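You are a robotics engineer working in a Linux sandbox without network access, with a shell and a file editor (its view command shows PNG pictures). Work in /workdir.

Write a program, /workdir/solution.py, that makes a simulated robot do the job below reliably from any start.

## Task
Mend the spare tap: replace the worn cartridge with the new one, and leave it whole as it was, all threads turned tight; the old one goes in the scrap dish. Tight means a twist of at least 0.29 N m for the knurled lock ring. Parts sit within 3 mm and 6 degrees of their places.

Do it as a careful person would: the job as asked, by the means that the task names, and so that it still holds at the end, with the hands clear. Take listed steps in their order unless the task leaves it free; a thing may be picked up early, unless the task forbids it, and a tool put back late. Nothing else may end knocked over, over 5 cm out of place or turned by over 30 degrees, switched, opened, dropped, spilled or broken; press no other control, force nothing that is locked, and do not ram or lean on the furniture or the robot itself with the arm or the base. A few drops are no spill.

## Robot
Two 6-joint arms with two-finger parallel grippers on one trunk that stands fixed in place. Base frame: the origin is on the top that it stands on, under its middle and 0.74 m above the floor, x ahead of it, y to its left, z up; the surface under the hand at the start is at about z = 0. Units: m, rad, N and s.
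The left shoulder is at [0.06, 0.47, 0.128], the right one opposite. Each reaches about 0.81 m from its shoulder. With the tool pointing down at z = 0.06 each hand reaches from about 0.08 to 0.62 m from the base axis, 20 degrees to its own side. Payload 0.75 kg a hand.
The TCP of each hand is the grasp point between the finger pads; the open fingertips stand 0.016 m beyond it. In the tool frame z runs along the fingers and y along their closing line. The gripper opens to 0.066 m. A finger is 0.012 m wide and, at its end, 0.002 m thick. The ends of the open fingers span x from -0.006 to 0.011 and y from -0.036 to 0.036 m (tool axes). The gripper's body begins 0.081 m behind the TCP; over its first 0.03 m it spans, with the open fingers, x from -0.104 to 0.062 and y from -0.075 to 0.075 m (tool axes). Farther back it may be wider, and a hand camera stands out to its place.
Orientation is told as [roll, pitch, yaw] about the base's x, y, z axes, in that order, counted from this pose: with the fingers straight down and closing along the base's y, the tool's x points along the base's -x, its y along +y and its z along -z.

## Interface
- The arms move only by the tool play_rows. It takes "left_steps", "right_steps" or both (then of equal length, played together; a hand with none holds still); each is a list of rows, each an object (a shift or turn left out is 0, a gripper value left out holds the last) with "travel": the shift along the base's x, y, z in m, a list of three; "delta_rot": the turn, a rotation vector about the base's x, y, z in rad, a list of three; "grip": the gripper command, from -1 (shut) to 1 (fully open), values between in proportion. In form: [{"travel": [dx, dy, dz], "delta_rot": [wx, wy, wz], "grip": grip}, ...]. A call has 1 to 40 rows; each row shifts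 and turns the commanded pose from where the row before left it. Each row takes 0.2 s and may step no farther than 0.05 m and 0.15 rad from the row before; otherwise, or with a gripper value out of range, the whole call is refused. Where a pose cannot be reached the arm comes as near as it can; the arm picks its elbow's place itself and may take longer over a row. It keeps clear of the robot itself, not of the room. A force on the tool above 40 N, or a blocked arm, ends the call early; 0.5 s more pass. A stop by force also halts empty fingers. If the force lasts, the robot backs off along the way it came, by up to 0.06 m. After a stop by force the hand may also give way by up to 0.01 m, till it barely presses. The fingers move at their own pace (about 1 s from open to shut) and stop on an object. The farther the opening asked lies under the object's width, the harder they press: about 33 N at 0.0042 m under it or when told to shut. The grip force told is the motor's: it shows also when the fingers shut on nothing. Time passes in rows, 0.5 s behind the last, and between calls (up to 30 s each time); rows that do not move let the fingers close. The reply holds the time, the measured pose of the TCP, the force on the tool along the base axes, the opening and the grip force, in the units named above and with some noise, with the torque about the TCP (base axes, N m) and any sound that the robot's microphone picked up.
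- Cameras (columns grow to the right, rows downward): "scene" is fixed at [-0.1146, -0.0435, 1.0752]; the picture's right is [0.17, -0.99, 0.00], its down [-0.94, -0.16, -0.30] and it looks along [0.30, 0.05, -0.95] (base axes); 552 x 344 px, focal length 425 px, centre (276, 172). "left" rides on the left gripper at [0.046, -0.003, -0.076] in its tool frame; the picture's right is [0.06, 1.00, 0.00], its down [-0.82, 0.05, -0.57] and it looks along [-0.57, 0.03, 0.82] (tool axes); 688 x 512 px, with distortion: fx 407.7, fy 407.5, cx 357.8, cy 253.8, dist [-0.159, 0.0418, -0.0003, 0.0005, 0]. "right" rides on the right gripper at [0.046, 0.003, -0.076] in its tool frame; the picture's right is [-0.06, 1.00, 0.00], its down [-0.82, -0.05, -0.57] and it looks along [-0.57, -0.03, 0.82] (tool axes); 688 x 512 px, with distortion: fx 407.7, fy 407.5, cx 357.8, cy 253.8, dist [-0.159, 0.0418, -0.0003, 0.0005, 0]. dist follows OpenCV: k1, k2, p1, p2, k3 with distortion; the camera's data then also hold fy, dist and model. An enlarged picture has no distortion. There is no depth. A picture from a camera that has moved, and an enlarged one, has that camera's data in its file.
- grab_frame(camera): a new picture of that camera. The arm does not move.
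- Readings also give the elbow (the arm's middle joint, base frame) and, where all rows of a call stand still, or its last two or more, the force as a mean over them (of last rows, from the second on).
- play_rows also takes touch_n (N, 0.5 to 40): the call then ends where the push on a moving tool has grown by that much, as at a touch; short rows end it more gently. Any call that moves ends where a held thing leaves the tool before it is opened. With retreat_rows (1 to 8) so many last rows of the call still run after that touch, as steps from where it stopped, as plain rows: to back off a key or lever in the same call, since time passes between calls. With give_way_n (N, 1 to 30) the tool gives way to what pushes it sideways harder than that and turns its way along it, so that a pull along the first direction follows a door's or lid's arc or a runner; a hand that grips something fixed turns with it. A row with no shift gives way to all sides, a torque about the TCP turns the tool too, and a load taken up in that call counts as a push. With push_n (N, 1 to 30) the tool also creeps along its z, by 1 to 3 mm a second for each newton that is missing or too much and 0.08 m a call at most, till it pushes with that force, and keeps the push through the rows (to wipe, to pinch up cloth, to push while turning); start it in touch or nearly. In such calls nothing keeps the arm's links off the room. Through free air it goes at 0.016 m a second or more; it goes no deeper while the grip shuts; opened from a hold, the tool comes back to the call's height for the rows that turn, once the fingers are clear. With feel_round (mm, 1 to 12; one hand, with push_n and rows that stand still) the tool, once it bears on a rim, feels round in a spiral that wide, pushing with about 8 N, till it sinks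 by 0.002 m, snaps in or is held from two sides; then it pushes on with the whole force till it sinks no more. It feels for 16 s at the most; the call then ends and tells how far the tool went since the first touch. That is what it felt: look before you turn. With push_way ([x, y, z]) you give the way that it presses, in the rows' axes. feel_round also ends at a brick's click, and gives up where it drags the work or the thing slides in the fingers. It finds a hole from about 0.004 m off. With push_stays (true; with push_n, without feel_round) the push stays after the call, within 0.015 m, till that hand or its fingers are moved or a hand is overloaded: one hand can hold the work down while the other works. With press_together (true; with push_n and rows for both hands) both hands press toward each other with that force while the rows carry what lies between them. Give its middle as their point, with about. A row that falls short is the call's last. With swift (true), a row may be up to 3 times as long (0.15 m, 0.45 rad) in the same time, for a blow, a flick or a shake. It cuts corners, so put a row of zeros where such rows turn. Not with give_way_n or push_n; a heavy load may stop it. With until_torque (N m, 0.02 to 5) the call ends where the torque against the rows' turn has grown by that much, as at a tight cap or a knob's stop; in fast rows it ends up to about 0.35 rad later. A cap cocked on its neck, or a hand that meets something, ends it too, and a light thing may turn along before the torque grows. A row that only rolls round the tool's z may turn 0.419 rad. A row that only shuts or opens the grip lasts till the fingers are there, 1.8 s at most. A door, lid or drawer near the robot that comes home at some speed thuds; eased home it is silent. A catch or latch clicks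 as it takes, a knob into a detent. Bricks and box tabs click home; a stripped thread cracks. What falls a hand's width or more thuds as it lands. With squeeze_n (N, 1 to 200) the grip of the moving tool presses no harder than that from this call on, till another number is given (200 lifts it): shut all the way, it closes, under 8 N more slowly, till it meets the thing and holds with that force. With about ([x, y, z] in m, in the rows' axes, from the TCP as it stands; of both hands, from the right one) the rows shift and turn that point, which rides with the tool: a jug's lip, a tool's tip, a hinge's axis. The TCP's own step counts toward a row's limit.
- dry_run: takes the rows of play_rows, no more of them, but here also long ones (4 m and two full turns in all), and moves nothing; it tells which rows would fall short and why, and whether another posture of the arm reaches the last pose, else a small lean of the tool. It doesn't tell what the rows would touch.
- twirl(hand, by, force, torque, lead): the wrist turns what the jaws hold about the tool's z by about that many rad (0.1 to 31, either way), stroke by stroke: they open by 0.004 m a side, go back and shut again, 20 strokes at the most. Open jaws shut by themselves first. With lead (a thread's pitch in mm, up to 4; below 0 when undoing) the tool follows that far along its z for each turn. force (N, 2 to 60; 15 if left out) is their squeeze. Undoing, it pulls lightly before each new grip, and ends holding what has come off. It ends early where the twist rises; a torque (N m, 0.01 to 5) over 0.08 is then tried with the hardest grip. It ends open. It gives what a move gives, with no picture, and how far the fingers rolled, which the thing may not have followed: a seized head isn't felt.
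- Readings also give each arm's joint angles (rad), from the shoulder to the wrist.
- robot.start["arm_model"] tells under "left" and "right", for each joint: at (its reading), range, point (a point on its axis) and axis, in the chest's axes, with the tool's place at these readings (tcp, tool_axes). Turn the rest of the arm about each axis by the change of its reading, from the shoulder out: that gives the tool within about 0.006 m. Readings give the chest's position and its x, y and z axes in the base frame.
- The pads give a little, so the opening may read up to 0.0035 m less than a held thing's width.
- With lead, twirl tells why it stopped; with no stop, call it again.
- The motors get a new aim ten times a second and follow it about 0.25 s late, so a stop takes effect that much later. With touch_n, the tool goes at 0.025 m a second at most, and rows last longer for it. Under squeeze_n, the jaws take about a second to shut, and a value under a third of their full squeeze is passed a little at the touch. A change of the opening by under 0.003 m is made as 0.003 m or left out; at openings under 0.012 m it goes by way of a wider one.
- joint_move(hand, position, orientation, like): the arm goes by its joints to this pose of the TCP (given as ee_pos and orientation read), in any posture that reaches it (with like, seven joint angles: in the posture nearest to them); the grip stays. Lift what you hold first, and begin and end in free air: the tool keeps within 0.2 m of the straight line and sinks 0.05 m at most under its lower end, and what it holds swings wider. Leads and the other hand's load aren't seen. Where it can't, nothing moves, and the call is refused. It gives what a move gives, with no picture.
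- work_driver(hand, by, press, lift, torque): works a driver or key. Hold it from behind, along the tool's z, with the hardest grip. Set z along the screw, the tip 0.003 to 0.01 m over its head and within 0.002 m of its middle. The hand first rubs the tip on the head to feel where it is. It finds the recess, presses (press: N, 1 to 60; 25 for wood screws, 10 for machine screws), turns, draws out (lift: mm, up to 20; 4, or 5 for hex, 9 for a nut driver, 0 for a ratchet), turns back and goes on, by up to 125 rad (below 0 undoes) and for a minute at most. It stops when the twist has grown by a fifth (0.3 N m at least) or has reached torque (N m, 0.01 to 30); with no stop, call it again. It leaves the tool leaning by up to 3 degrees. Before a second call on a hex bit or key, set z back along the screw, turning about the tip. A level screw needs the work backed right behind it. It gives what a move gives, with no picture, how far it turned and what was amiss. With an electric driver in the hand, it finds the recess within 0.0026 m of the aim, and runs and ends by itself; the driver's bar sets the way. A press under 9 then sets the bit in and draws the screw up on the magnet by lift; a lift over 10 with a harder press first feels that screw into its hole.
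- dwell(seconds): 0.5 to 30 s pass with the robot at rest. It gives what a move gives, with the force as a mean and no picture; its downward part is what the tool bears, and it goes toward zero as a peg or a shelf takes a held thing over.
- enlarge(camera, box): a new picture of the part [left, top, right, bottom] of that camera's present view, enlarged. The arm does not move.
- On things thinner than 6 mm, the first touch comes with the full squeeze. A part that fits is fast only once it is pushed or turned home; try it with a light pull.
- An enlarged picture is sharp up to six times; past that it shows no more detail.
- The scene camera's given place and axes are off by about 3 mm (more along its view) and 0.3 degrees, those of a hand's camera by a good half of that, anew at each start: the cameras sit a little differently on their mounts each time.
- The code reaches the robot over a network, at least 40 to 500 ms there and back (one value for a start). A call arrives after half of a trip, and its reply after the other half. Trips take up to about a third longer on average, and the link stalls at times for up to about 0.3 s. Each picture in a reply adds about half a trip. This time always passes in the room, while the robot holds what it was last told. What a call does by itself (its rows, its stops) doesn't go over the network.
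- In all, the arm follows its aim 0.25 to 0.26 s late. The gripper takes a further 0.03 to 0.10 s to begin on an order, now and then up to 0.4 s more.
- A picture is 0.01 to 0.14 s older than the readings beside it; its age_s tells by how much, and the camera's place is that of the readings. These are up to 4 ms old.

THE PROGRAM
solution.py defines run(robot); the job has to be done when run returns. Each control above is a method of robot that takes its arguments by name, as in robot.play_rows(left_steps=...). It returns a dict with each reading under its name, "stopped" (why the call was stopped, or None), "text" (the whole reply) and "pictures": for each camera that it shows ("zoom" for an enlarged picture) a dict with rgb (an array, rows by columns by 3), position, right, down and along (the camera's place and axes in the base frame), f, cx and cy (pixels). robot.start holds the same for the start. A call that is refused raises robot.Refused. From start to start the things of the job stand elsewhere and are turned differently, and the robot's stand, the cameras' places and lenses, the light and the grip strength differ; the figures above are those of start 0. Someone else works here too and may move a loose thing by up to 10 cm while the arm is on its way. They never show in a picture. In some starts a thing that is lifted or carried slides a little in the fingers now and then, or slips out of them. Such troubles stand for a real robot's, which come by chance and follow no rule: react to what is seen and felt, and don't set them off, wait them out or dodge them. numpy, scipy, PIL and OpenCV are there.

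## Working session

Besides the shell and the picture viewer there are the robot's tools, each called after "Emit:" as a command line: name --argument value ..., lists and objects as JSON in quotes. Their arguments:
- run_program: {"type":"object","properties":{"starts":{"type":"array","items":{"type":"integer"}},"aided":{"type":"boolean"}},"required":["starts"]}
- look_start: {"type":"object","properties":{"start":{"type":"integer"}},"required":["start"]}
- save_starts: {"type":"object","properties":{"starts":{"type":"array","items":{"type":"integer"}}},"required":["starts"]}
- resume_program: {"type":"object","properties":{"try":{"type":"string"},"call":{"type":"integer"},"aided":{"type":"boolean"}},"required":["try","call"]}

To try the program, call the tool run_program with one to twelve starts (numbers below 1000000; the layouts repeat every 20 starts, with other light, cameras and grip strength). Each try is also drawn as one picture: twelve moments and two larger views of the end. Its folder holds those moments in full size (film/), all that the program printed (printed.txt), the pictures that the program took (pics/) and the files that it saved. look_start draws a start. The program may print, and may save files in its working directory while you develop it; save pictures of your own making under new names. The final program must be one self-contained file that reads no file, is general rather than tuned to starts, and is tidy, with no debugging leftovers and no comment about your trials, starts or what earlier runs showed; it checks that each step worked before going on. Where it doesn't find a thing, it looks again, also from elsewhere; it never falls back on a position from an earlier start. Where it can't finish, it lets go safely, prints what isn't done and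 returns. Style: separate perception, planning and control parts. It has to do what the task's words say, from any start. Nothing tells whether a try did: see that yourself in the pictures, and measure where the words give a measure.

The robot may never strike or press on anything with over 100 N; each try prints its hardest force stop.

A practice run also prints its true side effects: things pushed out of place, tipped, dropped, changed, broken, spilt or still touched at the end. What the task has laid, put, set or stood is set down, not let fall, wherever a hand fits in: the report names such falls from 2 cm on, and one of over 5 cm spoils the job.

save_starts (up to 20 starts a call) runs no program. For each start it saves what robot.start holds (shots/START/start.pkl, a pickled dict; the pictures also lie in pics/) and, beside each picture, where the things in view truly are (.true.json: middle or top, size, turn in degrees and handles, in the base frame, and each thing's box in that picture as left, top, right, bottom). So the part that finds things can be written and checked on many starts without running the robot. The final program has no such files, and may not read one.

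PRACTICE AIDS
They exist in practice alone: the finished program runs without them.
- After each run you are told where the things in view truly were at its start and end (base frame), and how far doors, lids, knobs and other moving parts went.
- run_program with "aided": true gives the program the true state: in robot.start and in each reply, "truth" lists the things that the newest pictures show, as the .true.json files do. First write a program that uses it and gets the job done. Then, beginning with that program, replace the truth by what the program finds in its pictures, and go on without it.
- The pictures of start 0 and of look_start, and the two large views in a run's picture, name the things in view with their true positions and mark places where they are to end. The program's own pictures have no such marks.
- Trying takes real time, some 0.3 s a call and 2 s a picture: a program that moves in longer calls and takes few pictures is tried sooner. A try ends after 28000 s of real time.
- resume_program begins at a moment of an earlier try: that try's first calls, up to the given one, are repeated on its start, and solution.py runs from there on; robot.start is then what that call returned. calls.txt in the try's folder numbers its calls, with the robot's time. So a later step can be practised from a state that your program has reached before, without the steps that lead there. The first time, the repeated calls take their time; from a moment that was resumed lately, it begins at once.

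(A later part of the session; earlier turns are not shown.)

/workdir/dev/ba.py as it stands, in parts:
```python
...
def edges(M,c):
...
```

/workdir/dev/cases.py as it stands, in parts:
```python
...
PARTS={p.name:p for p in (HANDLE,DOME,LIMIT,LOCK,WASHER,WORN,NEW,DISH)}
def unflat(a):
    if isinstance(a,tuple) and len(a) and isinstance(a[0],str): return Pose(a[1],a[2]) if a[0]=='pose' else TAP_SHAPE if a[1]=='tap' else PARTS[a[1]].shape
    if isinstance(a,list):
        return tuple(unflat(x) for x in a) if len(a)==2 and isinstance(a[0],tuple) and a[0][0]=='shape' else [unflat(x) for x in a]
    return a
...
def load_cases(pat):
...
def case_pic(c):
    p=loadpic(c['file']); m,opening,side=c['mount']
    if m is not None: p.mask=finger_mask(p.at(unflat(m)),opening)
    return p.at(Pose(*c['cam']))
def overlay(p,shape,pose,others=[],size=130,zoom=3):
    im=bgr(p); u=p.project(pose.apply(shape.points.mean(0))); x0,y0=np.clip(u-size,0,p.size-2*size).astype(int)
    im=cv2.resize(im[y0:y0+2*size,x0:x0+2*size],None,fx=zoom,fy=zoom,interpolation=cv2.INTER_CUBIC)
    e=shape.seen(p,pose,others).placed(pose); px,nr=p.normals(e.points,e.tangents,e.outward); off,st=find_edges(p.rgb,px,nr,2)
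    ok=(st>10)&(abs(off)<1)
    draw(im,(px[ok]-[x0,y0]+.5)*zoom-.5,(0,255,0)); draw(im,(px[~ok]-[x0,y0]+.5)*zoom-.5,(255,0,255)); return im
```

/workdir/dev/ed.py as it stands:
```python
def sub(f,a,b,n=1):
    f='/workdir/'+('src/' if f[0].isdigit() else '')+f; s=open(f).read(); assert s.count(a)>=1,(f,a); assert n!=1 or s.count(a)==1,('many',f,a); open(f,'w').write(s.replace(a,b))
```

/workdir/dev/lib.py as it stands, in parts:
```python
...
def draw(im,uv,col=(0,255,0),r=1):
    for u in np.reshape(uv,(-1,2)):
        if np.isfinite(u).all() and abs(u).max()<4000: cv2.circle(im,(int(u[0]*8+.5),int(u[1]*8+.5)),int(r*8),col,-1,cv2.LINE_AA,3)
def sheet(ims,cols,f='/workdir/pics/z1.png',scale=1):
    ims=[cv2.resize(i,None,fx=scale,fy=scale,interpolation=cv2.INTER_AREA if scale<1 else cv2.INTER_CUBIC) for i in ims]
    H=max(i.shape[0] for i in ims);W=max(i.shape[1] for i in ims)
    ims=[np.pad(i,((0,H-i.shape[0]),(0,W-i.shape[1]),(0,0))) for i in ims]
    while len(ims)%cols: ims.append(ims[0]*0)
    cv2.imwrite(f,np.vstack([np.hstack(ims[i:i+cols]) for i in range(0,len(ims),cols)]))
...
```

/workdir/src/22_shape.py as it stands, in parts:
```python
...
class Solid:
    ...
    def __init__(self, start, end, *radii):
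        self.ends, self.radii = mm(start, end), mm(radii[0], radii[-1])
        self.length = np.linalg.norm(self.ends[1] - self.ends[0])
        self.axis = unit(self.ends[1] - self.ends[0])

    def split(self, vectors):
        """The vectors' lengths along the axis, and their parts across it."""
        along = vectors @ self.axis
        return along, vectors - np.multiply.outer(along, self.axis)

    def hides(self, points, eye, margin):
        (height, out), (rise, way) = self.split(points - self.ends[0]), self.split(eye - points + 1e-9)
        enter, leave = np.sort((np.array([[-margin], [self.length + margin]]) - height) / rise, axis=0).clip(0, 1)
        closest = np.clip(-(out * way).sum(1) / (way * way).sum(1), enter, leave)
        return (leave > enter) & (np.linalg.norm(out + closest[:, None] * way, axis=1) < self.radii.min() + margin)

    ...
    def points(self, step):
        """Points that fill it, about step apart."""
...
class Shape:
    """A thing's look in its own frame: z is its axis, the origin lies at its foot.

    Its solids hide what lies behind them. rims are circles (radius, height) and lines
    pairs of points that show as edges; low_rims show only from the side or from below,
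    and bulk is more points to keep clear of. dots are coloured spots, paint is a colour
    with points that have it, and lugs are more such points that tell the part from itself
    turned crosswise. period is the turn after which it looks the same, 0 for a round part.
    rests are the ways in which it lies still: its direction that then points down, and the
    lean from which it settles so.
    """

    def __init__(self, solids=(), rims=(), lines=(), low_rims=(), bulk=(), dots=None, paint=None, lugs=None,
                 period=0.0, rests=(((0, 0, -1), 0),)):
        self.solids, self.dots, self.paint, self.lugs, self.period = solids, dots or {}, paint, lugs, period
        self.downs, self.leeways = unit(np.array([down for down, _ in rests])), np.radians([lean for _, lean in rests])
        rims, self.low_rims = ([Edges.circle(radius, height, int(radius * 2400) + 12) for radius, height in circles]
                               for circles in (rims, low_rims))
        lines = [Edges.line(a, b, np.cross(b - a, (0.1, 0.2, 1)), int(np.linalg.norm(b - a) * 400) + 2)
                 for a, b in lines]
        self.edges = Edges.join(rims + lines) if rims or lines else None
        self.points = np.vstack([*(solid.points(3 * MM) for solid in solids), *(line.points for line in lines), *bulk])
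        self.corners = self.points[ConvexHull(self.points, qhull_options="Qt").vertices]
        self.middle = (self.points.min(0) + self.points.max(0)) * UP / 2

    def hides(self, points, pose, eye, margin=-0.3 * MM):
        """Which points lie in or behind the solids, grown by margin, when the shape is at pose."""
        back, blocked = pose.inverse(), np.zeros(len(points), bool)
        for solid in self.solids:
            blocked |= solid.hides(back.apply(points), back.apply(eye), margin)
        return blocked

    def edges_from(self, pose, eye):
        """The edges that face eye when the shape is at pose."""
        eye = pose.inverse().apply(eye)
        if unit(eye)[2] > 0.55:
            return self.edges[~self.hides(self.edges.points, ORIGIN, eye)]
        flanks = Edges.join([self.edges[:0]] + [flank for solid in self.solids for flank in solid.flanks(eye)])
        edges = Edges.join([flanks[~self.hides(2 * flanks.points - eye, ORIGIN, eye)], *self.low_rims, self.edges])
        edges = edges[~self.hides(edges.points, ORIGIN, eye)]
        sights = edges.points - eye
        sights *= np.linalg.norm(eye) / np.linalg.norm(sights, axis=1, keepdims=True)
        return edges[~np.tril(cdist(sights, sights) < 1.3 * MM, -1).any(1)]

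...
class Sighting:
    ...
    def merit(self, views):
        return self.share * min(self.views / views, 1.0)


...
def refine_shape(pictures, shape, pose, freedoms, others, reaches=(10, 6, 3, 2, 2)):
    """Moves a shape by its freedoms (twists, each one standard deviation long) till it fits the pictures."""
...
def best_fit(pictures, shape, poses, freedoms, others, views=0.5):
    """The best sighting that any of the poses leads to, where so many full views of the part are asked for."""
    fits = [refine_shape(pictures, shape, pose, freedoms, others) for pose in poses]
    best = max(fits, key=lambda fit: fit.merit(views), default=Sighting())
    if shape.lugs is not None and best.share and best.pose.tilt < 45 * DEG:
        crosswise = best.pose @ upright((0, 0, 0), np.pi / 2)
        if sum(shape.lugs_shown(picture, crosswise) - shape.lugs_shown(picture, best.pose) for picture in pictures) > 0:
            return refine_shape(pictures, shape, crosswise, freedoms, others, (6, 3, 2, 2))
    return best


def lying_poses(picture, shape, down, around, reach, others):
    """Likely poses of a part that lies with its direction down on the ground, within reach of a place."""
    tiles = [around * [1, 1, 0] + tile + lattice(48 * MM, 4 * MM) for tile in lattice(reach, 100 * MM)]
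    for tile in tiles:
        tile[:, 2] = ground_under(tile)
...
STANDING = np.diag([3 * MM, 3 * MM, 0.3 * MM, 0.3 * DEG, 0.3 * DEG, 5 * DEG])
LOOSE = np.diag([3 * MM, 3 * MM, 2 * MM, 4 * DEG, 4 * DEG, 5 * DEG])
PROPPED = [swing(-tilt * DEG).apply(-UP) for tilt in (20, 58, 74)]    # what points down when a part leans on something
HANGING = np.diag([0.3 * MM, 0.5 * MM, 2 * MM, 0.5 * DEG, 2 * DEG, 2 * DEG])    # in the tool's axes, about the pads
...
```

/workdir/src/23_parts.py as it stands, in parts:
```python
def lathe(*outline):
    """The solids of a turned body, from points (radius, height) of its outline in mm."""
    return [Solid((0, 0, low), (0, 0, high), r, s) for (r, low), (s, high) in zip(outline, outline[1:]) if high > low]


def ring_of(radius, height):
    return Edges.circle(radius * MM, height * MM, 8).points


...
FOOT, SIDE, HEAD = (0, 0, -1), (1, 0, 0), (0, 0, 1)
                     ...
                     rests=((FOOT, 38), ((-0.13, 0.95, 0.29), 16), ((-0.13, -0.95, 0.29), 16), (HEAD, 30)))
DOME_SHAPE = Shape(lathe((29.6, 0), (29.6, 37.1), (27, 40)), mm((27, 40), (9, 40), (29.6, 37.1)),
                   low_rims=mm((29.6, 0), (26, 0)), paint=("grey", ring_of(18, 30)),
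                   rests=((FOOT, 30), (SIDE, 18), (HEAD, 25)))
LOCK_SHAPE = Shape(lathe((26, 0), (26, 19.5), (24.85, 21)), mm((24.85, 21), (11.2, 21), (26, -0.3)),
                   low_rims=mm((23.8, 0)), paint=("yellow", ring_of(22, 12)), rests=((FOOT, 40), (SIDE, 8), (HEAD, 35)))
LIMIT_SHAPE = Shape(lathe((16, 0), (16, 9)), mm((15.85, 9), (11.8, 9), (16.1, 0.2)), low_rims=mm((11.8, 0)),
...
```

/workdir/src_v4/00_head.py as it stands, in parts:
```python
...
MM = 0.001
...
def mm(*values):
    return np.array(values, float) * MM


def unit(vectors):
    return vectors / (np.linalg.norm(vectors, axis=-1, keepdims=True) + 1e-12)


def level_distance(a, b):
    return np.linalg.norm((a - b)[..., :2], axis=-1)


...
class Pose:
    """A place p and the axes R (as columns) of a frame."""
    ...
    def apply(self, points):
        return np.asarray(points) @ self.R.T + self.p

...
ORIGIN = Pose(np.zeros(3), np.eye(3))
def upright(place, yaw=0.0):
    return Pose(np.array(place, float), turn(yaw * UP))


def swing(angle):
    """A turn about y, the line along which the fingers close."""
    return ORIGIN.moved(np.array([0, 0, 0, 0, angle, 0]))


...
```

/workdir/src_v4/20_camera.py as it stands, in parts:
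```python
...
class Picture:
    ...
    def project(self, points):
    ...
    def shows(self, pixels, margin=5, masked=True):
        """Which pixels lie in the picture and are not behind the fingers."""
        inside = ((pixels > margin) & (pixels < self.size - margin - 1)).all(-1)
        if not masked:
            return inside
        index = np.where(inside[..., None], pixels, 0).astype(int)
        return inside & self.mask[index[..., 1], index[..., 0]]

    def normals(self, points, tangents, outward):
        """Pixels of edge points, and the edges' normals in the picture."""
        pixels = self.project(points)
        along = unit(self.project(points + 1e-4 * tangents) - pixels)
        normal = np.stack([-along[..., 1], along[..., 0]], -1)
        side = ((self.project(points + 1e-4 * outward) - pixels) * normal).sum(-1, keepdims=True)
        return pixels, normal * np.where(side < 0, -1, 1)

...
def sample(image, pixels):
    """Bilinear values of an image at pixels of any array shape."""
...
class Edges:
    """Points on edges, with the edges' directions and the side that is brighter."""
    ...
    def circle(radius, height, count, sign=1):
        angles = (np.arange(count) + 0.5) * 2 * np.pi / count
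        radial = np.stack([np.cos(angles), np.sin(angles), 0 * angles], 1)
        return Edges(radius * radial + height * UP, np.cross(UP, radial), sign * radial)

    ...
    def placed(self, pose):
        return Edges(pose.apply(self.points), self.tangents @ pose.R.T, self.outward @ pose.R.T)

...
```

View /workdir/pics/z1.png

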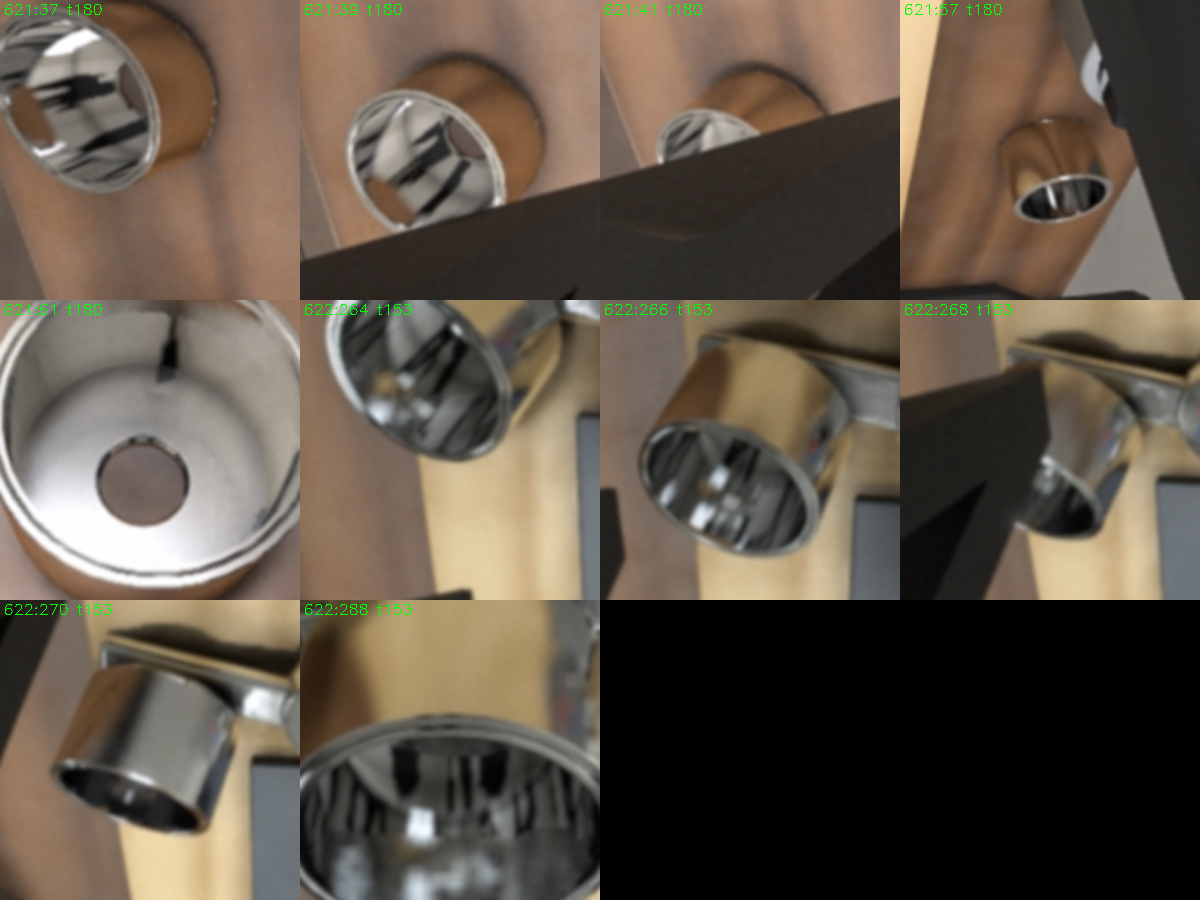

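```bash
cd /workdir && cat > dev/f5.py <<'E'
exec(open('/workdir/dev/cases.py').read())
seen=set()
for c in load_cases('049_start621'):
    if c['n'] in(37,39,57,61,63,65) and c['part']=='cover dome' and c['n'] not in seen and c['truth']:
        seen.add(c['n'])
        p=case_pic(c); t=np.array(c['truth']['centre'])-c['origin']
        pose=Pose(t+mm(0,0,20),np.diag([1.,-1,-1]))
        sh=Shape(lathe((29.6,0),(29.6,37.1),(27,40)),mm((27,40),(29.6,37.1)),low_rims=mm((29.6,0)))
        s=refine_shape([p],sh,pose,STANDING,[]); pose=s.pose
        print(c['n'],s.share,(pose.p-t)*1000)
        out=[]
        for r in np.arange(24,31.1,0.5):
            e=Edges.circle(r*MM,0,90).placed(pose); px,nr=p.normals(e.points,e.tangents,e.outward); ok=p.shows(px)
            a=sample(p.rgb,px+0.7*nr)-sample(p.rgb,px-0.7*nr); out.append(np.median(np.linalg.norm(a,axis=1)[ok]))
        print(dict(zip(np.arange(24,31.1,0.5),np.round(out))))
E
OMP_NUM_THREADS=1 python3 dev/f5.py | sed 's/np.float..//g; s/[()]//g'
```

```text
37 0.4222222222222222 [ 1.16  0.54 19.99]
{24.0: 17.0, 24.5: 14.0, 25.0: 11.0, 25.5: 14.0, 26.0: 12.0, 26.5: 14.0, 27.0: 20.0, 27.5: 27.0, 28.0: 28.0, 28.5: 19.0, 29.0: 9.0, 29.5: 10.0, 30.0: 7.0, 30.5: 5.0, 31.0: 4.0}
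39 0.5217391304347826 [ 1.1   2.27 19.91]
{24.0: 15.0, 24.5: 11.0, 25.0: 13.0, 25.5: 21.0, 26.0: 34.0, 26.5: 40.0, 27.0: 35.0, 27.5: 21.0, 28.0: 14.0, 28.5: 14.0, 29.0: 7.0, 29.5: 4.0, 30.0: 3.0, 30.5: 3.0, 31.0: 3.0}
57 0.8131868131868132 [ 0.38 -4.4  19.89]
{24.0: 29.0, 24.5: 38.0, 25.0: 44.0, 25.5: 47.0, 26.0: 53.0, 26.5: 59.0, 27.0: 64.0, 27.5: 67.0, 28.0: 59.0, 28.5: 53.0, 29.0: 44.0, 29.5: 33.0, 30.0: 32.0, 30.5: 24.0, 31.0: 19.0}
61 0.45 [ 2.15  0.22 19.94]
{24.0: 5.0, 24.5: 8.0, 25.0: 20.0, 25.5: 42.0, 26.0: 43.0, 26.5: 54.0, 27.0: 30.0, 27.5: 49.0, 28.0: 53.0, 28.5: 38.0, 29.0: 14.0, 29.5: 11.0, 30.0: 7.0, 30.5: 5.0, 31.0: 2.0}
```

```bash
cd /workdir && cat > dev/f5.py <<'E'
exec(open('/workdir/dev/cases.py').read())
seen=set(); ims=[]
for c in load_cases('049_start621'):
    if c['n'] in(39,57,61) and c['part']=='cover dome' and c['n'] not in seen and c['truth']:
        seen.add(c['n'])
        p=case_pic(c); t=np.array(c['truth']['centre'])-c['origin']; print(c['truth'])
        pose=Pose(t+mm(0,0,20),np.diag([1.,-1,-1]))
        S=150 if c['n']==61 else 60; z=700/(2*S)
        u=p.project(t); x0,y0=np.clip(u-S,0,p.size-2*S).astype(int)
        im=cv2.resize(cv2.imread(c['file'])[y0:y0+2*S,x0:x0+2*S],None,fx=z,fy=z,interpolation=cv2.INTER_CUBIC)
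        for r,h,col in((29.6,0,(0,255,0)),(26,0,(255,0,255)),(9,40,(0,255,255)),(9,37,(255,0,0)),(29.6,37.1,(0,0,255))):
            draw(im,(p.project(Edges.circle(r*MM,h*MM,40).placed(pose).points)-[x0,y0]+.5)*z-.5,col,1.5)
        ims.append(im)
sheet(ims[1:],2)
E
OMP_NUM_THREADS=1 python3 dev/f5.py | tail -1
```

```text
{'name': 'cover dome', 'centre': [0.024, 0.147, 0.02], 'size': [0.057, 0.057, 0.04], 'yaw': -127.0, 'tilt': 180, 'foot_top_z': [0.0, 0.04]}
```

View /workdir/pics/z1.png

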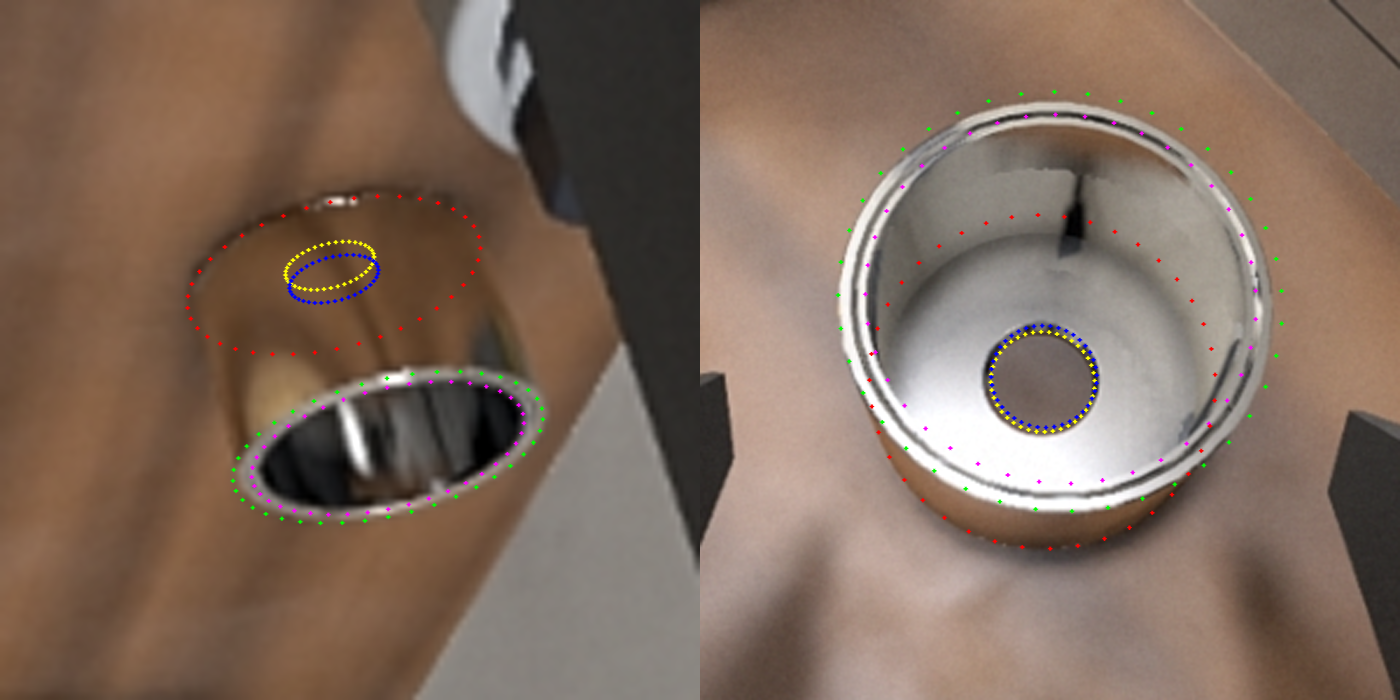

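```bash
cd /workdir && cp -r src src_v5 && cat > /tmp/e.py <<'E'
exec(open('dev/ed.py').read())
sub('22_shape.py','''    pairs of points that show as edges; low_rims show only from the side or from below,
    and bulk is more points to keep clear of. dots are coloured spots, paint is a colour
    with points that have it, and lugs are more such points that tell the part from itself
    turned crosswise. period is the turn after which it looks the same, 0 for a round part.
    rests are the ways in which it lies still: its direction that then points down, and the
    lean from which it settles so.
''','''    pairs of points that show as edges; low_rims show only from the side or from below,
    mouth is the radius to which it is hollow from below, and bulk is more points to keep
    clear of. dots are coloured spots, paint is a colour with points that have it, and lugs
    are more such points that tell the part from itself turned crosswise. period is the turn
    after which it looks the same, 0 for a round part. rests are the ways in which it lies
    still: its direction that then points down, and the lean from which it settles so.
''')
sub('22_shape.py','''    def __init__(self, solids=(), rims=(), lines=(), low_rims=(), bulk=(), dots=None, paint=None, lugs=None,
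                 period=0.0, rests=(((0, 0, -1), 0),)):
        self.solids, self.dots, self.paint, self.lugs, self.period = solids, dots or {}, paint, lugs, period
''','''    def __init__(self, solids=(), rims=(), lines=(), low_rims=(), mouth=0.0, bulk=(), dots=None, paint=None,
                 lugs=None, period=0.0, rests=(((0, 0, -1), 0),)):
        self.solids, self.mouth, self.period = solids, mouth, period
        self.dots, self.paint, self.lugs = dots or {}, paint, lugs
''')
sub('22_shape.py','''    def edges_from(self, pose, eye):''','''    def inside_shown(self, points, eye):
        """Which points of its own frame show through its mouth."""
        crossings = eye + (points - eye) * (eye[2] / (eye[2] - points[:, 2:] + 1e-9))
        return (eye[2] < 0) & (np.maximum(level_distance(points, 0), level_distance(crossings, 0)) < self.mouth)

    def edges_from(self, pose, eye):''')
sub('22_shape.py','''        edges = edges[~self.hides(edges.points, ORIGIN, eye)]
        sights''','''        edges = edges[~self.hides(edges.points, ORIGIN, eye) | self.inside_shown(edges.points, eye)]
        sights''')
E
python3 /tmp/e.py
cat > dev/f5.py <<'E'
exec(open('/workdir/dev/cases.py').read())
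cs=[];seen=set()
for c in load_cases('049_start621'):
    if c['part']=='cover dome' and c['n'] not in seen and c['truth'] and c['truth']['tilt']>175 and c['kind']!='find_held':
        seen.add(c['n']); cs.append((c,case_pic(c)))
print([c['n'] for c,_ in cs])
for foot,inner,sh_ in itertools.product((28.2,28.6,29,29.6),(25.4,25.8,26.2),(29.6,)):
    sh=Shape(lathe((foot,0),(sh_,37.1),(27,40)),mm((27,40),(9,40),(sh_,37.1)),low_rims=mm((foot,0),(inner,0)),mouth=inner*MM)
    out=[]
    for c,p in cs[:14]:
        t=np.array(c['truth']['centre'])-c['origin']
        s=refine_shape([p],sh,Pose(t+mm(0,0,20),np.diag([1.,-1,-1])),LOOSE,[])
        if s.views>0.3: out.append(s.share)
    print(foot,inner,sh_,np.round(out,2),'%.3f'%np.mean(out))
E
OMP_NUM_THREADS=1 python3 dev/f5.py
```

```text
[37, 39, 41, 43, 45, 47, 49, 51, 53, 55, 57, 59, 61, 77, 85, 90, 125, 132, 141, 149, 185, 203, 208, 215, 236, 251, 321, 335]
28.2 25.4 29.6 [0.6  0.57 0.69 0.66 0.57 0.72 0.6  0.57] 0.622
28.2 25.8 29.6 [0.6  0.61 0.66 0.67 0.58 0.75 0.69 0.79] 0.670
28.2 26.2 29.6 [0.48 0.52 0.64 0.68 0.66 0.76 0.63 0.77] 0.641
28.6 25.4 29.6 [0.62 0.59 0.71 0.59 0.7  0.68 0.74 0.85] 0.687
28.6 25.8 29.6 [0.65 0.52 0.62 0.66 0.57 0.72 0.6  0.55] 0.611
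28.6 26.2 29.6 [0.76 0.6  0.66 0.69 0.63 0.77 0.88 0.8 ] 0.723
29 25.4 29.6 [0.71 0.73 0.77 0.58 0.73 0.61 0.79 0.88] 0.726
29 25.8 29.6 [0.74 0.63 0.62 0.67 0.74 0.72 0.74 0.87] 0.715
29 26.2 29.6 [0.66 0.56 0.7  0.66 0.59 0.72 0.77 0.57] 0.654
29.6 25.4 29.6 [0.66 0.68 0.83 0.51 0.72 0.68 0.67 0.64] 0.674
29.6 25.8 29.6 [0.69 0.74 0.84 0.41 0.7  0.72 0.79 0.87] 0.721
29.6 26.2 29.6 [0.7  0.6  0.56 0.53 0.72 0.65 0.68 0.92] 0.670
```

```bash
cd /workdir && cat > /tmp/e.py <<'E'
exec(open('dev/ed.py').read())
sub('23_parts.py' if 'DOME_SHAPE =' in open('src/23_parts.py').read() else '22_shape.py','''DOME_SHAPE = Shape(lathe((29.6, 0), (29.6, 37.1), (27, 40)), mm((27, 40), (9, 40), (29.6, 37.1)),
                   low_rims=mm((29.6, 0), (26, 0)), paint=("grey", ring_of(18, 30)),''','''DOME_SHAPE = Shape(lathe((29, 0), (29.6, 37.1), (27, 40)), mm((27, 40), (9, 40), (29.6, 37.1)),
                   low_rims=mm((29, 0), (25.7, 0)), mouth=25.7 * MM, paint=("grey", ring_of(18, 30)),''')
sub('23_parts.py','''                   low_rims=mm((23.8, 0)), paint=("yellow", ring_of(22, 12)), rests=((FOOT, 40), (SIDE, 8), (HEAD, 35)))''','''                   low_rims=mm((23.8, 0)), mouth=23.8 * MM, paint=("yellow", ring_of(22, 12)),
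                   rests=((FOOT, 40), (SIDE, 8), (HEAD, 35)))''')
E
python3 /tmp/e.py
cat > dev/f6.py <<'E'
exec(open('/workdir/dev/cases.py').read())
name=sys.argv[1]; shape=PARTS[name].shape
def flipped(pose): return pose@upright(shape.middle)@swing(np.pi)@upright(-shape.middle)
for pat in sys.argv[2:]:
  seen=set()
  for c in load_cases(pat):
    if c['part']!=name or not c['truth'] or c['kind']=='find_held' or (c['run'],c['n']) in seen or c['found'] is None: continue
    t=np.array(c['truth']['centre'])-c['origin']; pose=unflat(c['found'])
    if np.linalg.norm(pose.apply(shape.middle)-t)>0.012: continue
    seen.add((c['run'],c['n'])); p=case_pic(c); others=unflat(c['args'])[-1]
    if pose.tilt>np.pi/2: pose=flipped(pose)
    fr=STANDING if c['kind']!='find_fallen' else LOOSE
    a=refine_shape([p],shape,pose,fr,others); b=refine_shape([p],shape,flipped(pose),fr,others)
    if a.views>0.3: print(c['run'][-8:],c['n'],c['kind'][5:],'tilt',c['truth']['tilt'],'z %.0f'%(t[2]*1000),'dist %.0f'%(1000*np.linalg.norm(p.pose.p-t)),f"up {a.share:.2f} ({a.views:.1f}) flip {b.share:.2f} ({b.views:.1f}) d {b.share-a.share:+.2f}")
E
OMP_NUM_THREADS=1 python3 dev/f6.py "cover dome" 049_start621 049_start622 & OMP_NUM_THREADS=1 python3 dev/f6.py "cover dome" 047 046 041 > /tmp/o1.txt; wait; wc -l /tmp/o1.txt; sort -k16 -g /tmp/o1.txt | awk '{print $NF, $0}' | sort -g | tail -12
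```

```text
start621 28 near tilt 0 z 129 dist 147 up 0.89 (1.0) flip 0.47 (0.9) d -0.43
start621 37 fallen tilt 180 z 20 dist 335 up 0.50 (0.8) flip 0.68 (0.8) d +0.18
start621 39 fallen tilt 180 z 20 dist 311 up 0.76 (0.7) flip 0.64 (0.7) d -0.12
start621 49 fallen tilt 180 z 20 dist 591 up 0.53 (0.3) flip 0.00 (0.4) d -0.53
start621 55 fallen tilt 180 z 20 dist 448 up 0.81 (0.4) flip 0.00 (0.5) d -0.81
start621 57 fallen tilt 180 z 20 dist 520 up 0.74 (0.7) flip 0.00 (0.7) d -0.74
start621 61 near tilt 180 z 20 dist 148 up 0.66 (1.0) flip 0.65 (1.0) d -0.01
start621 77 near tilt 180 z 29 dist 130 up 0.53 (1.0) flip 0.80 (1.0) d +0.27
start621 85 near tilt 180 z 29 dist 161 up 0.51 (0.7) flip 0.78 (0.7) d +0.27
start621 90 near tilt 180 z 29 dist 155 up 0.40 (0.5) flip 0.74 (0.5) d +0.34
start621 125 near tilt 180 z 29 dist 180 up 0.61 (0.8) flip 0.00 (0.6) d -0.61
start621 132 near tilt 180 z 29 dist 175 up 0.57 (1.0) flip 0.90 (1.0) d +0.33
start621 203 near tilt 180 z 29 dist 148 up 0.53 (0.6) flip 0.67 (0.5) d +0.14
start621 208 near tilt 180 z 29 dist 233 up 0.59 (1.0) flip 0.77 (0.9) d +0.18
start621 215 near tilt 180 z 29 dist 201 up 0.55 (1.0) flip 0.85 (1.0) d +0.30
start621 236 near tilt 180 z 29 dist 171 up 0.63 (1.0) flip 0.86 (1.0) d +0.24
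start621 251 near tilt 180 z 29 dist 142 up 0.31 (0.3) flip 0.38 (0.3) d +0.07
start621 321 near tilt 180 z 29 dist 154 up 0.44 (0.5) flip 0.81 (0.5) d +0.37
start621 335 near tilt 180 z 29 dist 131 up 0.55 (1.0) flip 0.89 (1.0) d +0.34
start622 30 near tilt 0 z 129 dist 145 up 0.86 (1.0) flip 0.42 (0.9) d -0.44
start622 44 near tilt 0 z 29 dist 129 up 0.81 (1.0) flip 0.50 (1.0) d -0.32
start622 54 near tilt 0 z 29 dist 152 up 0.89 (0.6) flip 0.36 (0.6) d -0.53
start622 61 near tilt 0 z 29 dist 146 up 0.83 (0.5) flip 0.28 (0.5) d -0.56
start622 93 near tilt 0 z 29 dist 172 up 0.83 (0.7) flip 0.00 (0.5) d -0.83
start622 100 near tilt 0 z 29 dist 166 up 0.88 (1.0) flip 0.40 (1.0) d -0.48
start622 172 near tilt 0 z 29 dist 164 up 0.86 (1.0) flip 0.40 (1.0) d -0.45
start622 242 near tilt 0 z 29 dist 145 up 0.86 (0.6) flip 0.37 (0.5) d -0.49
start622 255 near tilt 0 z 29 dist 129 up 0.88 (1.0) flip 0.51 (1.0) d -0.37
start622 264 fallen tilt 153 z 39 dist 267 up 0.55 (0.8) flip 0.78 (0.7) d +0.23
start622 266 fallen tilt 153 z 39 dist 253 up 0.34 (1.0) flip 0.39 (0.9) d +0.06
start622 268 fallen tilt 153 z 39 dist 293 up 0.36 (0.5) flip 0.41 (0.5) d +0.05
start622 270 fallen tilt 153 z 39 dist 280 up 0.66 (1.0) flip 0.66 (0.9) d +0.00
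start622 272 fallen tilt 153 z 39 dist 344 up 0.69 (0.7) flip 0.84 (0.7) d +0.15
start622 276 fallen tilt 153 z 39 dist 561 up 0.56 (0.8) flip 0.69 (0.8) d +0.12
start622 278 fallen tilt 153 z 39 dist 475 up 0.54 (1.0) flip 0.57 (1.0) d +0.03
start622 280 fallen tilt 153 z 39 dist 391 up 0.57 (1.0) flip 0.85 (1.0) d +0.28
start622 282 fallen tilt 153 z 39 dist 420 up 0.55 (1.0) flip 0.76 (1.0) d +0.22
start622 284 fallen tilt 153 z 39 dist 493 up 0.70 (0.8) flip 0.79 (0.8) d +0.09
start622 288 near tilt 153 z 39 dist 140 up 0.49 (1.0) flip 0.66 (1.0) d +0.16
start622 301 near tilt 180 z 29 dist 129 up 0.56 (1.0) flip 0.78 (1.0) d +0.22
141 /tmp/o1.txt
-0.30 start614 58 near tilt 0 z 29 dist 128 up 0.82 (1.0) flip 0.53 (1.0) d -0.30
-0.29 start601 42 near tilt 0 z 29 dist 129 up 0.83 (1.0) flip 0.54 (1.0) d -0.29
-0.28 start614 232 near tilt 0 z 29 dist 180 up 0.89 (0.4) flip 0.61 (0.5) d -0.28
-0.26 _start11 253 near tilt 0 z 29 dist 131 up 0.83 (1.0) flip 0.57 (1.0) d -0.26
-0.26 start501 263 near tilt 0 z 29 dist 129 up 0.76 (1.0) flip 0.50 (1.0) d -0.26
-0.22 start600 250 near tilt 0 z 130 dist 146 up 0.60 (1.0) flip 0.38 (0.9) d -0.22
-0.21 start601 272 near tilt 0 z 130 dist 148 up 0.66 (1.0) flip 0.46 (0.9) d -0.21
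-0.19 start611 261 near tilt 0 z 130 dist 147 up 0.66 (1.0) flip 0.46 (0.9) d -0.19
-0.15 start618 321 near tilt 0 z 130 dist 140 up 0.60 (1.0) flip 0.45 (1.0) d -0.15
-0.14 _start11 271 near tilt 0 z 130 dist 148 up 0.55 (1.0) flip 0.41 (0.9) d -0.14
-0.11 start501 261 fallen tilt 0 z 29 dist 261 up 0.63 (0.8) flip 0.52 (0.8) d -0.11
+0.05 start511 263 near tilt 0 z 130 dist 141 up 0.34 (1.0) flip 0.39 (0.9) d +0.05
```

```bash
cd /workdir && cat > /tmp/e.py <<'E'
exec(open('dev/ed.py').read())
sub('23_parts.py','''mouth=25.7 * MM, paint=("grey", ring_of(18, 30)),
                   rests=((FOOT, 30), (SIDE, 18), (HEAD, 25)))''','''mouth=25.7 * MM,
                   paint=("grey", np.vstack([ring_of(18, 34), ring_of(18, 6)])),
                   rests=((FOOT, 30), (SIDE, 18), (HEAD, 25)))''')
sub('22_shape.py','''            return refine_shape(pictures, shape, crosswise, freedoms, others, (6, 3, 2, 2))
    return best
''','''            return refine_shape(pictures, shape, crosswise, freedoms, others, (6, 3, 2, 2))
    if shape.mouth and 0 < best.share < 0.75:
        upended = best.pose @ upright(2 * shape.middle) @ swing(np.pi)
        upended = refine_shape(pictures, shape, upended, freedoms, others)
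        if upended.merit(views) > best.merit(views) + 0.1:
            return upended
    return best
''')
sub('22_shape.py','''for tilt in (20, 58, 74)]    # what points down when a part leans on something''','''for tilt in (20, 58, 74, 158)]    # points down when a part leans on something''')
E
python3 /tmp/e.py
cat > dev/f7.py <<'E'
exec(open('/workdir/dev/cases.py').read())
name=sys.argv[1]; shape=PARTS[name].shape; n=0; D=[]
for pat in sys.argv[2:]:
  for c in load_cases(pat):
    if c['part']!=name or not c['truth'] or c['kind'] not in('find_held','find_near') or c['found'] is None or c['views']<0.3: continue
    t=np.array(c['truth']['centre'])-c['origin']; p=case_pic(c); s=globals()[c['kind']](p,shape,*unflat(c['args']))
    if s.pose is None: continue
    n+=1; err=np.linalg.norm(s.pose.apply(shape.middle)-t)*1000; dt=abs(np.degrees(s.pose.tilt)-c['truth']['tilt']); D.append(s.share-c['share'])
    if (dt>30 and s.share>0.4 and err<15) or c['truth']['tilt']>100 or s.share<c['share']-0.12: print(c['run'][-12:],c['n'],c['kind'][5:],'true tilt',c['truth']['tilt'],'z %.0f'%(t[2]*1000),f"old {c['share']:.2f} new {s.share:.2f} ({s.views:.1f}) tilt {np.degrees(s.pose.tilt):.0f} err {err:.1f}",'WRONG' if dt>30 else '')
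print(n,'cases; mean change',np.mean(D))
E
OMP_NUM_THREADS=1 python3 dev/f7.py "cover dome" 049 047 046 037 > /tmp/o1.txt & OMP_NUM_THREADS=1 python3 dev/f7.py "lock ring" 049 047 046 037 > /tmp/o2.txt; wait; grep -c . /tmp/o1.txt /tmp/o2.txt; grep -v "start62[12]" /tmp/o1.txt | tail -30;  grep "start62[12]" /tmp/o1.txt | head -24; tail -30 /tmp/o2.txt
```

```text
/tmp/o1.txt:49
/tmp/o2.txt:3
049_start624 81 near true tilt 0 z 29 old 0.18 new 0.50 (1.0) tilt 179 err 0.9 WRONG
049_start636 287 near true tilt 166 z 34 old 0.90 new 0.49 (1.0) tilt 167 err 1.8 
049_start636 292 near true tilt 166 z 34 old 0.94 new 0.48 (1.0) tilt 167 err 1.7 
049_start636 299 near true tilt 166 z 35 old 0.55 new 0.54 (1.0) tilt 168 err 3.7 
049_start636 301 near true tilt 166 z 35 old 0.65 new 0.66 (1.0) tilt 167 err 2.7 
049_start636 303 near true tilt 166 z 35 old 0.69 new 0.59 (1.0) tilt 166 err 3.2 
049_start636 332 held true tilt 15 z 85 old 0.71 new 0.58 (0.8) tilt 10 err 4.8 
049_start621 61 near true tilt 180 z 20 old 0.63 new 0.63 (1.0) tilt 0 err 0.5 WRONG
049_start621 70 held true tilt 173 z 86 old 0.60 new 0.72 (0.7) tilt 174 err 1.8 
049_start621 77 near true tilt 180 z 29 old 0.55 new 0.80 (1.0) tilt 180 err 0.3 
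049_start621 85 near true tilt 180 z 29 old 0.49 new 0.78 (0.7) tilt 180 err 1.3 
049_start621 90 near true tilt 180 z 29 old 0.51 new 0.74 (0.5) tilt 180 err 1.6 
049_start621 125 near true tilt 180 z 29 old 0.62 new 0.96 (0.6) tilt 180 err 0.9 
049_start621 132 near true tilt 180 z 29 old 0.56 new 0.90 (1.0) tilt 180 err 0.9 
049_start621 203 near true tilt 180 z 29 old 0.49 new 0.67 (0.5) tilt 180 err 1.2 
049_start621 208 near true tilt 180 z 29 old 0.68 new 0.68 (1.0) tilt 0 err 2.4 WRONG
049_start621 215 near true tilt 180 z 29 old 0.56 new 0.85 (1.0) tilt 180 err 1.1 
049_start621 236 near true tilt 180 z 29 old 0.58 new 0.86 (1.0) tilt 180 err 0.7 
049_start621 251 near true tilt 180 z 29 old 0.47 new 0.47 (0.3) tilt 0 err 7.1 WRONG
049_start621 321 near true tilt 180 z 29 old 0.45 new 0.81 (0.5) tilt 180 err 1.2 
049_start621 335 near true tilt 180 z 29 old 0.47 new 0.89 (1.0) tilt 180 err 0.4 
049_start621 341 held true tilt 180 z 202 old 0.64 new 0.64 (0.8) tilt 2 err 2.0 WRONG
049_start621 356 held true tilt 177 z 195 old 0.48 new 0.48 (0.8) tilt 14 err 26.2 WRONG
049_start621 358 held true tilt 178 z 209 old 0.43 new 0.43 (0.8) tilt 13 err 25.7 WRONG
049_start621 370 held true tilt 179 z 213 old 0.36 new 0.36 (0.8) tilt 35 err 22.5 WRONG
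049_start621 382 held true tilt 179 z 210 old 0.23 new 0.23 (0.7) tilt 1 err 12.3 WRONG
049_start621 396 held true tilt 178 z 208 old 0.37 new 0.37 (0.8) tilt 1 err 16.6 WRONG
049_start621 411 held true tilt 178 z 216 old 0.38 new 0.38 (0.7) tilt 42 err 13.0 WRONG
049_start621 424 held true tilt 177 z 217 old 0.32 new 0.32 (0.8) tilt 50 err 21.4 WRONG
049_start621 437 held true tilt 178 z 214 old 0.35 new 0.35 (0.8) tilt 30 err 26.9 WRONG
049_start621 447 held true tilt 172 z 186 old 0.46 new 0.46 (0.8) tilt 40 err 25.2 WRONG
049_start624 136 near true tilt 180 z 20 old 0.50 new 0.64 (0.7) tilt 179 err 1.0 
049_start624 141 held true tilt 179 z 75 old 0.93 new 0.87 (0.8) tilt 180 err 2.3 
049_start624 152 near true tilt 180 z 20 old 0.53 new 0.47 (1.0) tilt 173 err 0.9 Traceback (most recent call last):
  File "/workdir/dev/f7.py", line 5, in <module>
    if c['part']!=name or not c['truth'] or c['kind'] not in('find_held','find_near') or c['found'] is None or c['views']<0.3: continue
                                                                                                               ~^^^^^^^^^
KeyError: 'views'
Traceback (most recent call last):
  File "/workdir/dev/f7.py", line 5, in <module>
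    if c['part']!=name or not c['truth'] or c['kind'] not in('find_held','find_near') or c['found'] is None or c['views']<0.3: continue
                                                                                                               ~^^^^^^^^^
KeyError: 'views'
```

```bash
cd /workdir && cat > dev/f8.py <<'E'
exec(open('/workdir/dev/cases.py').read())
name=sys.argv[1]; shape=PARTS[name].shape; ims=[]
for a in sys.argv[2:]:
  run,ns=a.split(':'); ns=list(map(int,ns.split(',')))
  for c in load_cases(run):
    if c['part']==name and c['n'] in ns and c['kind'] in('find_held','find_near'):
        ns.remove(c['n']); p=case_pic(c); args=unflat(c['args']); s=globals()[c['kind']](p,shape,*args); print(c['n'],s.share,np.degrees(s.pose.tilt),c['truth'])
        ims.append(cv2.resize(overlay(p,shape,s.pose,args[-1],140,2),(460,460),interpolation=cv2.INTER_AREA))
sheet(ims,3)
E
OMP_NUM_THREADS=1 python3 dev/f8.py "cover dome" 049_start624:81,136,152 049_start636:287,292 049_start621:61
```

```text
81 0.5028248587570622 179.12320734612993 {'name': 'cover dome', 'centre': [0.165, 0.244, 0.029], 'size': [0.057, 0.057, 0.04], 'yaw': 126.0, 'tilt': 0, 'foot_top_z': [0.009, 0.049]}
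136 0.9651162790697675 0.11872297021818135 {'name': 'cover dome', 'centre': [0.167, 0.251, 0.029], 'size': [0.057, 0.057, 0.04], 'yaw': 128.0, 'tilt': 0, 'foot_top_z': [0.009, 0.049]}
152 0.890625 0.07194428180546465 {'name': 'cover dome', 'centre': [0.167, 0.251, 0.029], 'size': [0.057, 0.057, 0.04], 'yaw': 128.0, 'tilt': 0, 'foot_top_z': [0.009, 0.049]}
287 0.49032258064516127 167.4114651925638 {'name': 'cover dome', 'centre': [0.115, 0.095, 0.034], 'size': [0.057, 0.057, 0.04], 'yaw': 112.0, 'tilt': 166, 'foot_top_z': [0.007, 0.062]}
292 0.4838709677419355 167.3660174323089 {'name': 'cover dome', 'centre': [0.115, 0.095, 0.034], 'size': [0.057, 0.057, 0.04], 'yaw': 112.0, 'tilt': 166, 'foot_top_z': [0.007, 0.062]}
61 0.6302083333333334 0.297315504867251 {'name': 'cover dome', 'centre': [0.024, 0.147, 0.02], 'size': [0.057, 0.057, 0.04], 'yaw': -127.0, 'tilt': 180, 'foot_top_z': [0.0, 0.04]}
```

View /workdir/pics/z1.png

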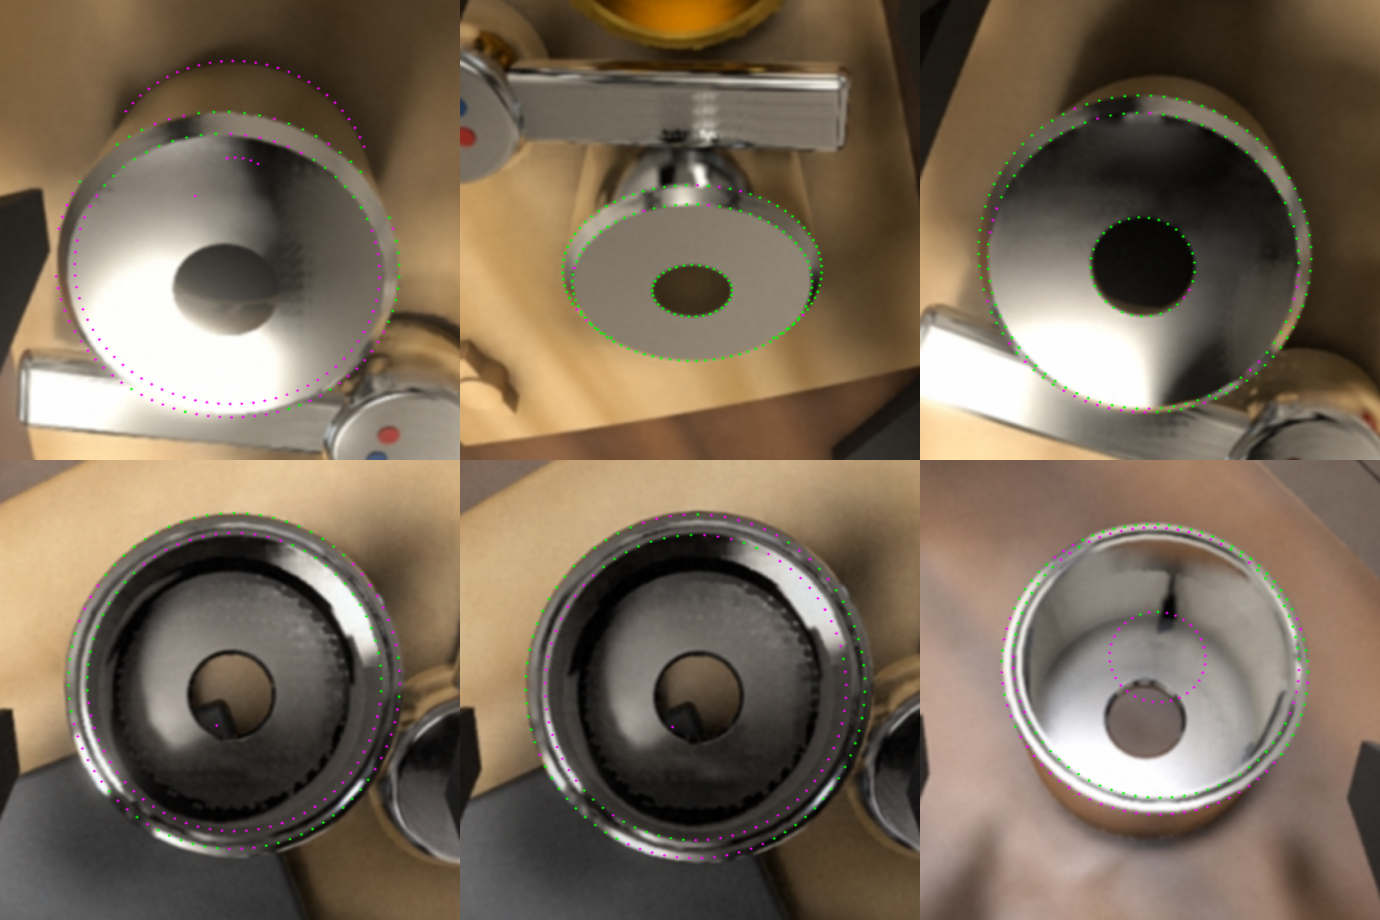

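```bash
cd /workdir && cat > /tmp/e.py <<'E'
exec(open('dev/ed.py').read())
sub('22_shape.py','''        sights = edges.points - eye
        sights *= np.linalg.norm(eye) / np.linalg.norm(sights, axis=1, keepdims=True)
        return edges[~np.tril(cdist(sights, sights) < 1.3 * MM, -1).any(1)]''','''        sights = unit(edges.points - eye) * np.linalg.norm(eye - self.middle)
        return edges[~np.tril(cdist(sights, sights) < 1.3 * MM, -1).any(1)]''')
E
python3 /tmp/e.py; sed -i "s/c\['views'\]<0.3/c.get('views',1)<0.3/" dev/f7.py
OMP_NUM_THREADS=1 python3 dev/f6.py "cover dome" 049_start621 049_start622 049_start624 049_start636 046 037 | grep -v "tilt 0 " | awk '$NF!="" ' | cut -c1-100 > /tmp/o1.txt & OMP_NUM_THREADS=1 python3 dev/f6.py "lock ring" 049 046 037 035 | grep -v "tilt 0 "  > /tmp/o2.txt; wait; grep -c . /tmp/o1.txt /tmp/o2.txt; grep "near tilt 1[5-8]" /tmp/o1.txt; grep "tilt 1[5-8]. " /tmp/o2.txt | tail -20
```

```text
/tmp/o1.txt:47
/tmp/o2.txt:20
start621 61 near tilt 180 z 20 dist 148 up 0.66 (1.0) flip 0.62 (1.0) d -0.04
start621 77 near tilt 180 z 29 dist 130 up 0.53 (1.0) flip 0.80 (1.0) d +0.27
start621 85 near tilt 180 z 29 dist 161 up 0.51 (0.7) flip 0.76 (0.7) d +0.25
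start621 90 near tilt 180 z 29 dist 155 up 0.40 (0.5) flip 0.73 (0.6) d +0.33
start621 125 near tilt 180 z 29 dist 180 up 0.61 (0.8) flip 0.96 (0.6) d +0.36
start621 132 near tilt 180 z 29 dist 175 up 0.57 (1.0) flip 0.89 (1.0) d +0.32
start621 203 near tilt 180 z 29 dist 148 up 0.53 (0.6) flip 0.83 (0.5) d +0.30
start621 208 near tilt 180 z 29 dist 233 up 0.59 (1.0) flip 0.79 (1.0) d +0.20
start621 215 near tilt 180 z 29 dist 201 up 0.55 (1.0) flip 0.86 (1.0) d +0.30
start621 236 near tilt 180 z 29 dist 171 up 0.63 (1.0) flip 0.88 (1.0) d +0.26
start621 251 near tilt 180 z 29 dist 142 up 0.31 (0.3) flip 0.30 (0.3) d -0.01
start621 321 near tilt 180 z 29 dist 154 up 0.44 (0.5) flip 0.82 (0.5) d +0.38
start621 335 near tilt 180 z 29 dist 131 up 0.55 (1.0) flip 0.86 (1.0) d +0.31
start622 288 near tilt 153 z 39 dist 140 up 0.49 (1.0) flip 0.63 (1.0) d +0.14
start622 301 near tilt 180 z 29 dist 129 up 0.56 (1.0) flip 0.72 (1.0) d +0.16
start636 287 near tilt 166 z 34 dist 138 up 0.49 (1.0) flip 0.73 (1.0) d +0.24
start636 292 near tilt 166 z 34 dist 135 up 0.53 (1.0) flip 0.72 (1.0) d +0.19
start636 299 near tilt 166 z 35 dist 144 up 0.49 (1.0) flip 0.72 (1.0) d +0.22
start636 301 near tilt 166 z 35 dist 137 up 0.48 (1.0) flip 0.62 (1.0) d +0.14
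start636 303 near tilt 166 z 35 dist 144 up 0.45 (1.0) flip 0.73 (1.0) d +0.29
start624 132 fallen tilt 180 z 20 dist 265 up 0.49 (0.6) flip 0.91 (0.6) d +0.42
start624 134 fallen tilt 180 z 20 dist 299 up 0.00 (0.5) flip 0.00 (0.5) d +0.00
start624 136 near tilt 180 z 20 dist 134 up 0.40 (0.7) flip 0.60 (0.7) d +0.19
start624 148 fallen tilt 180 z 20 dist 227 up 0.71 (0.6) flip 0.87 (0.6) d +0.16
start624 150 fallen tilt 180 z 20 dist 264 up 0.61 (1.0) flip 0.00 (1.0) d -0.61
start624 152 near tilt 180 z 20 dist 144 up 0.39 (1.0) flip 0.45 (1.0) d +0.06
```

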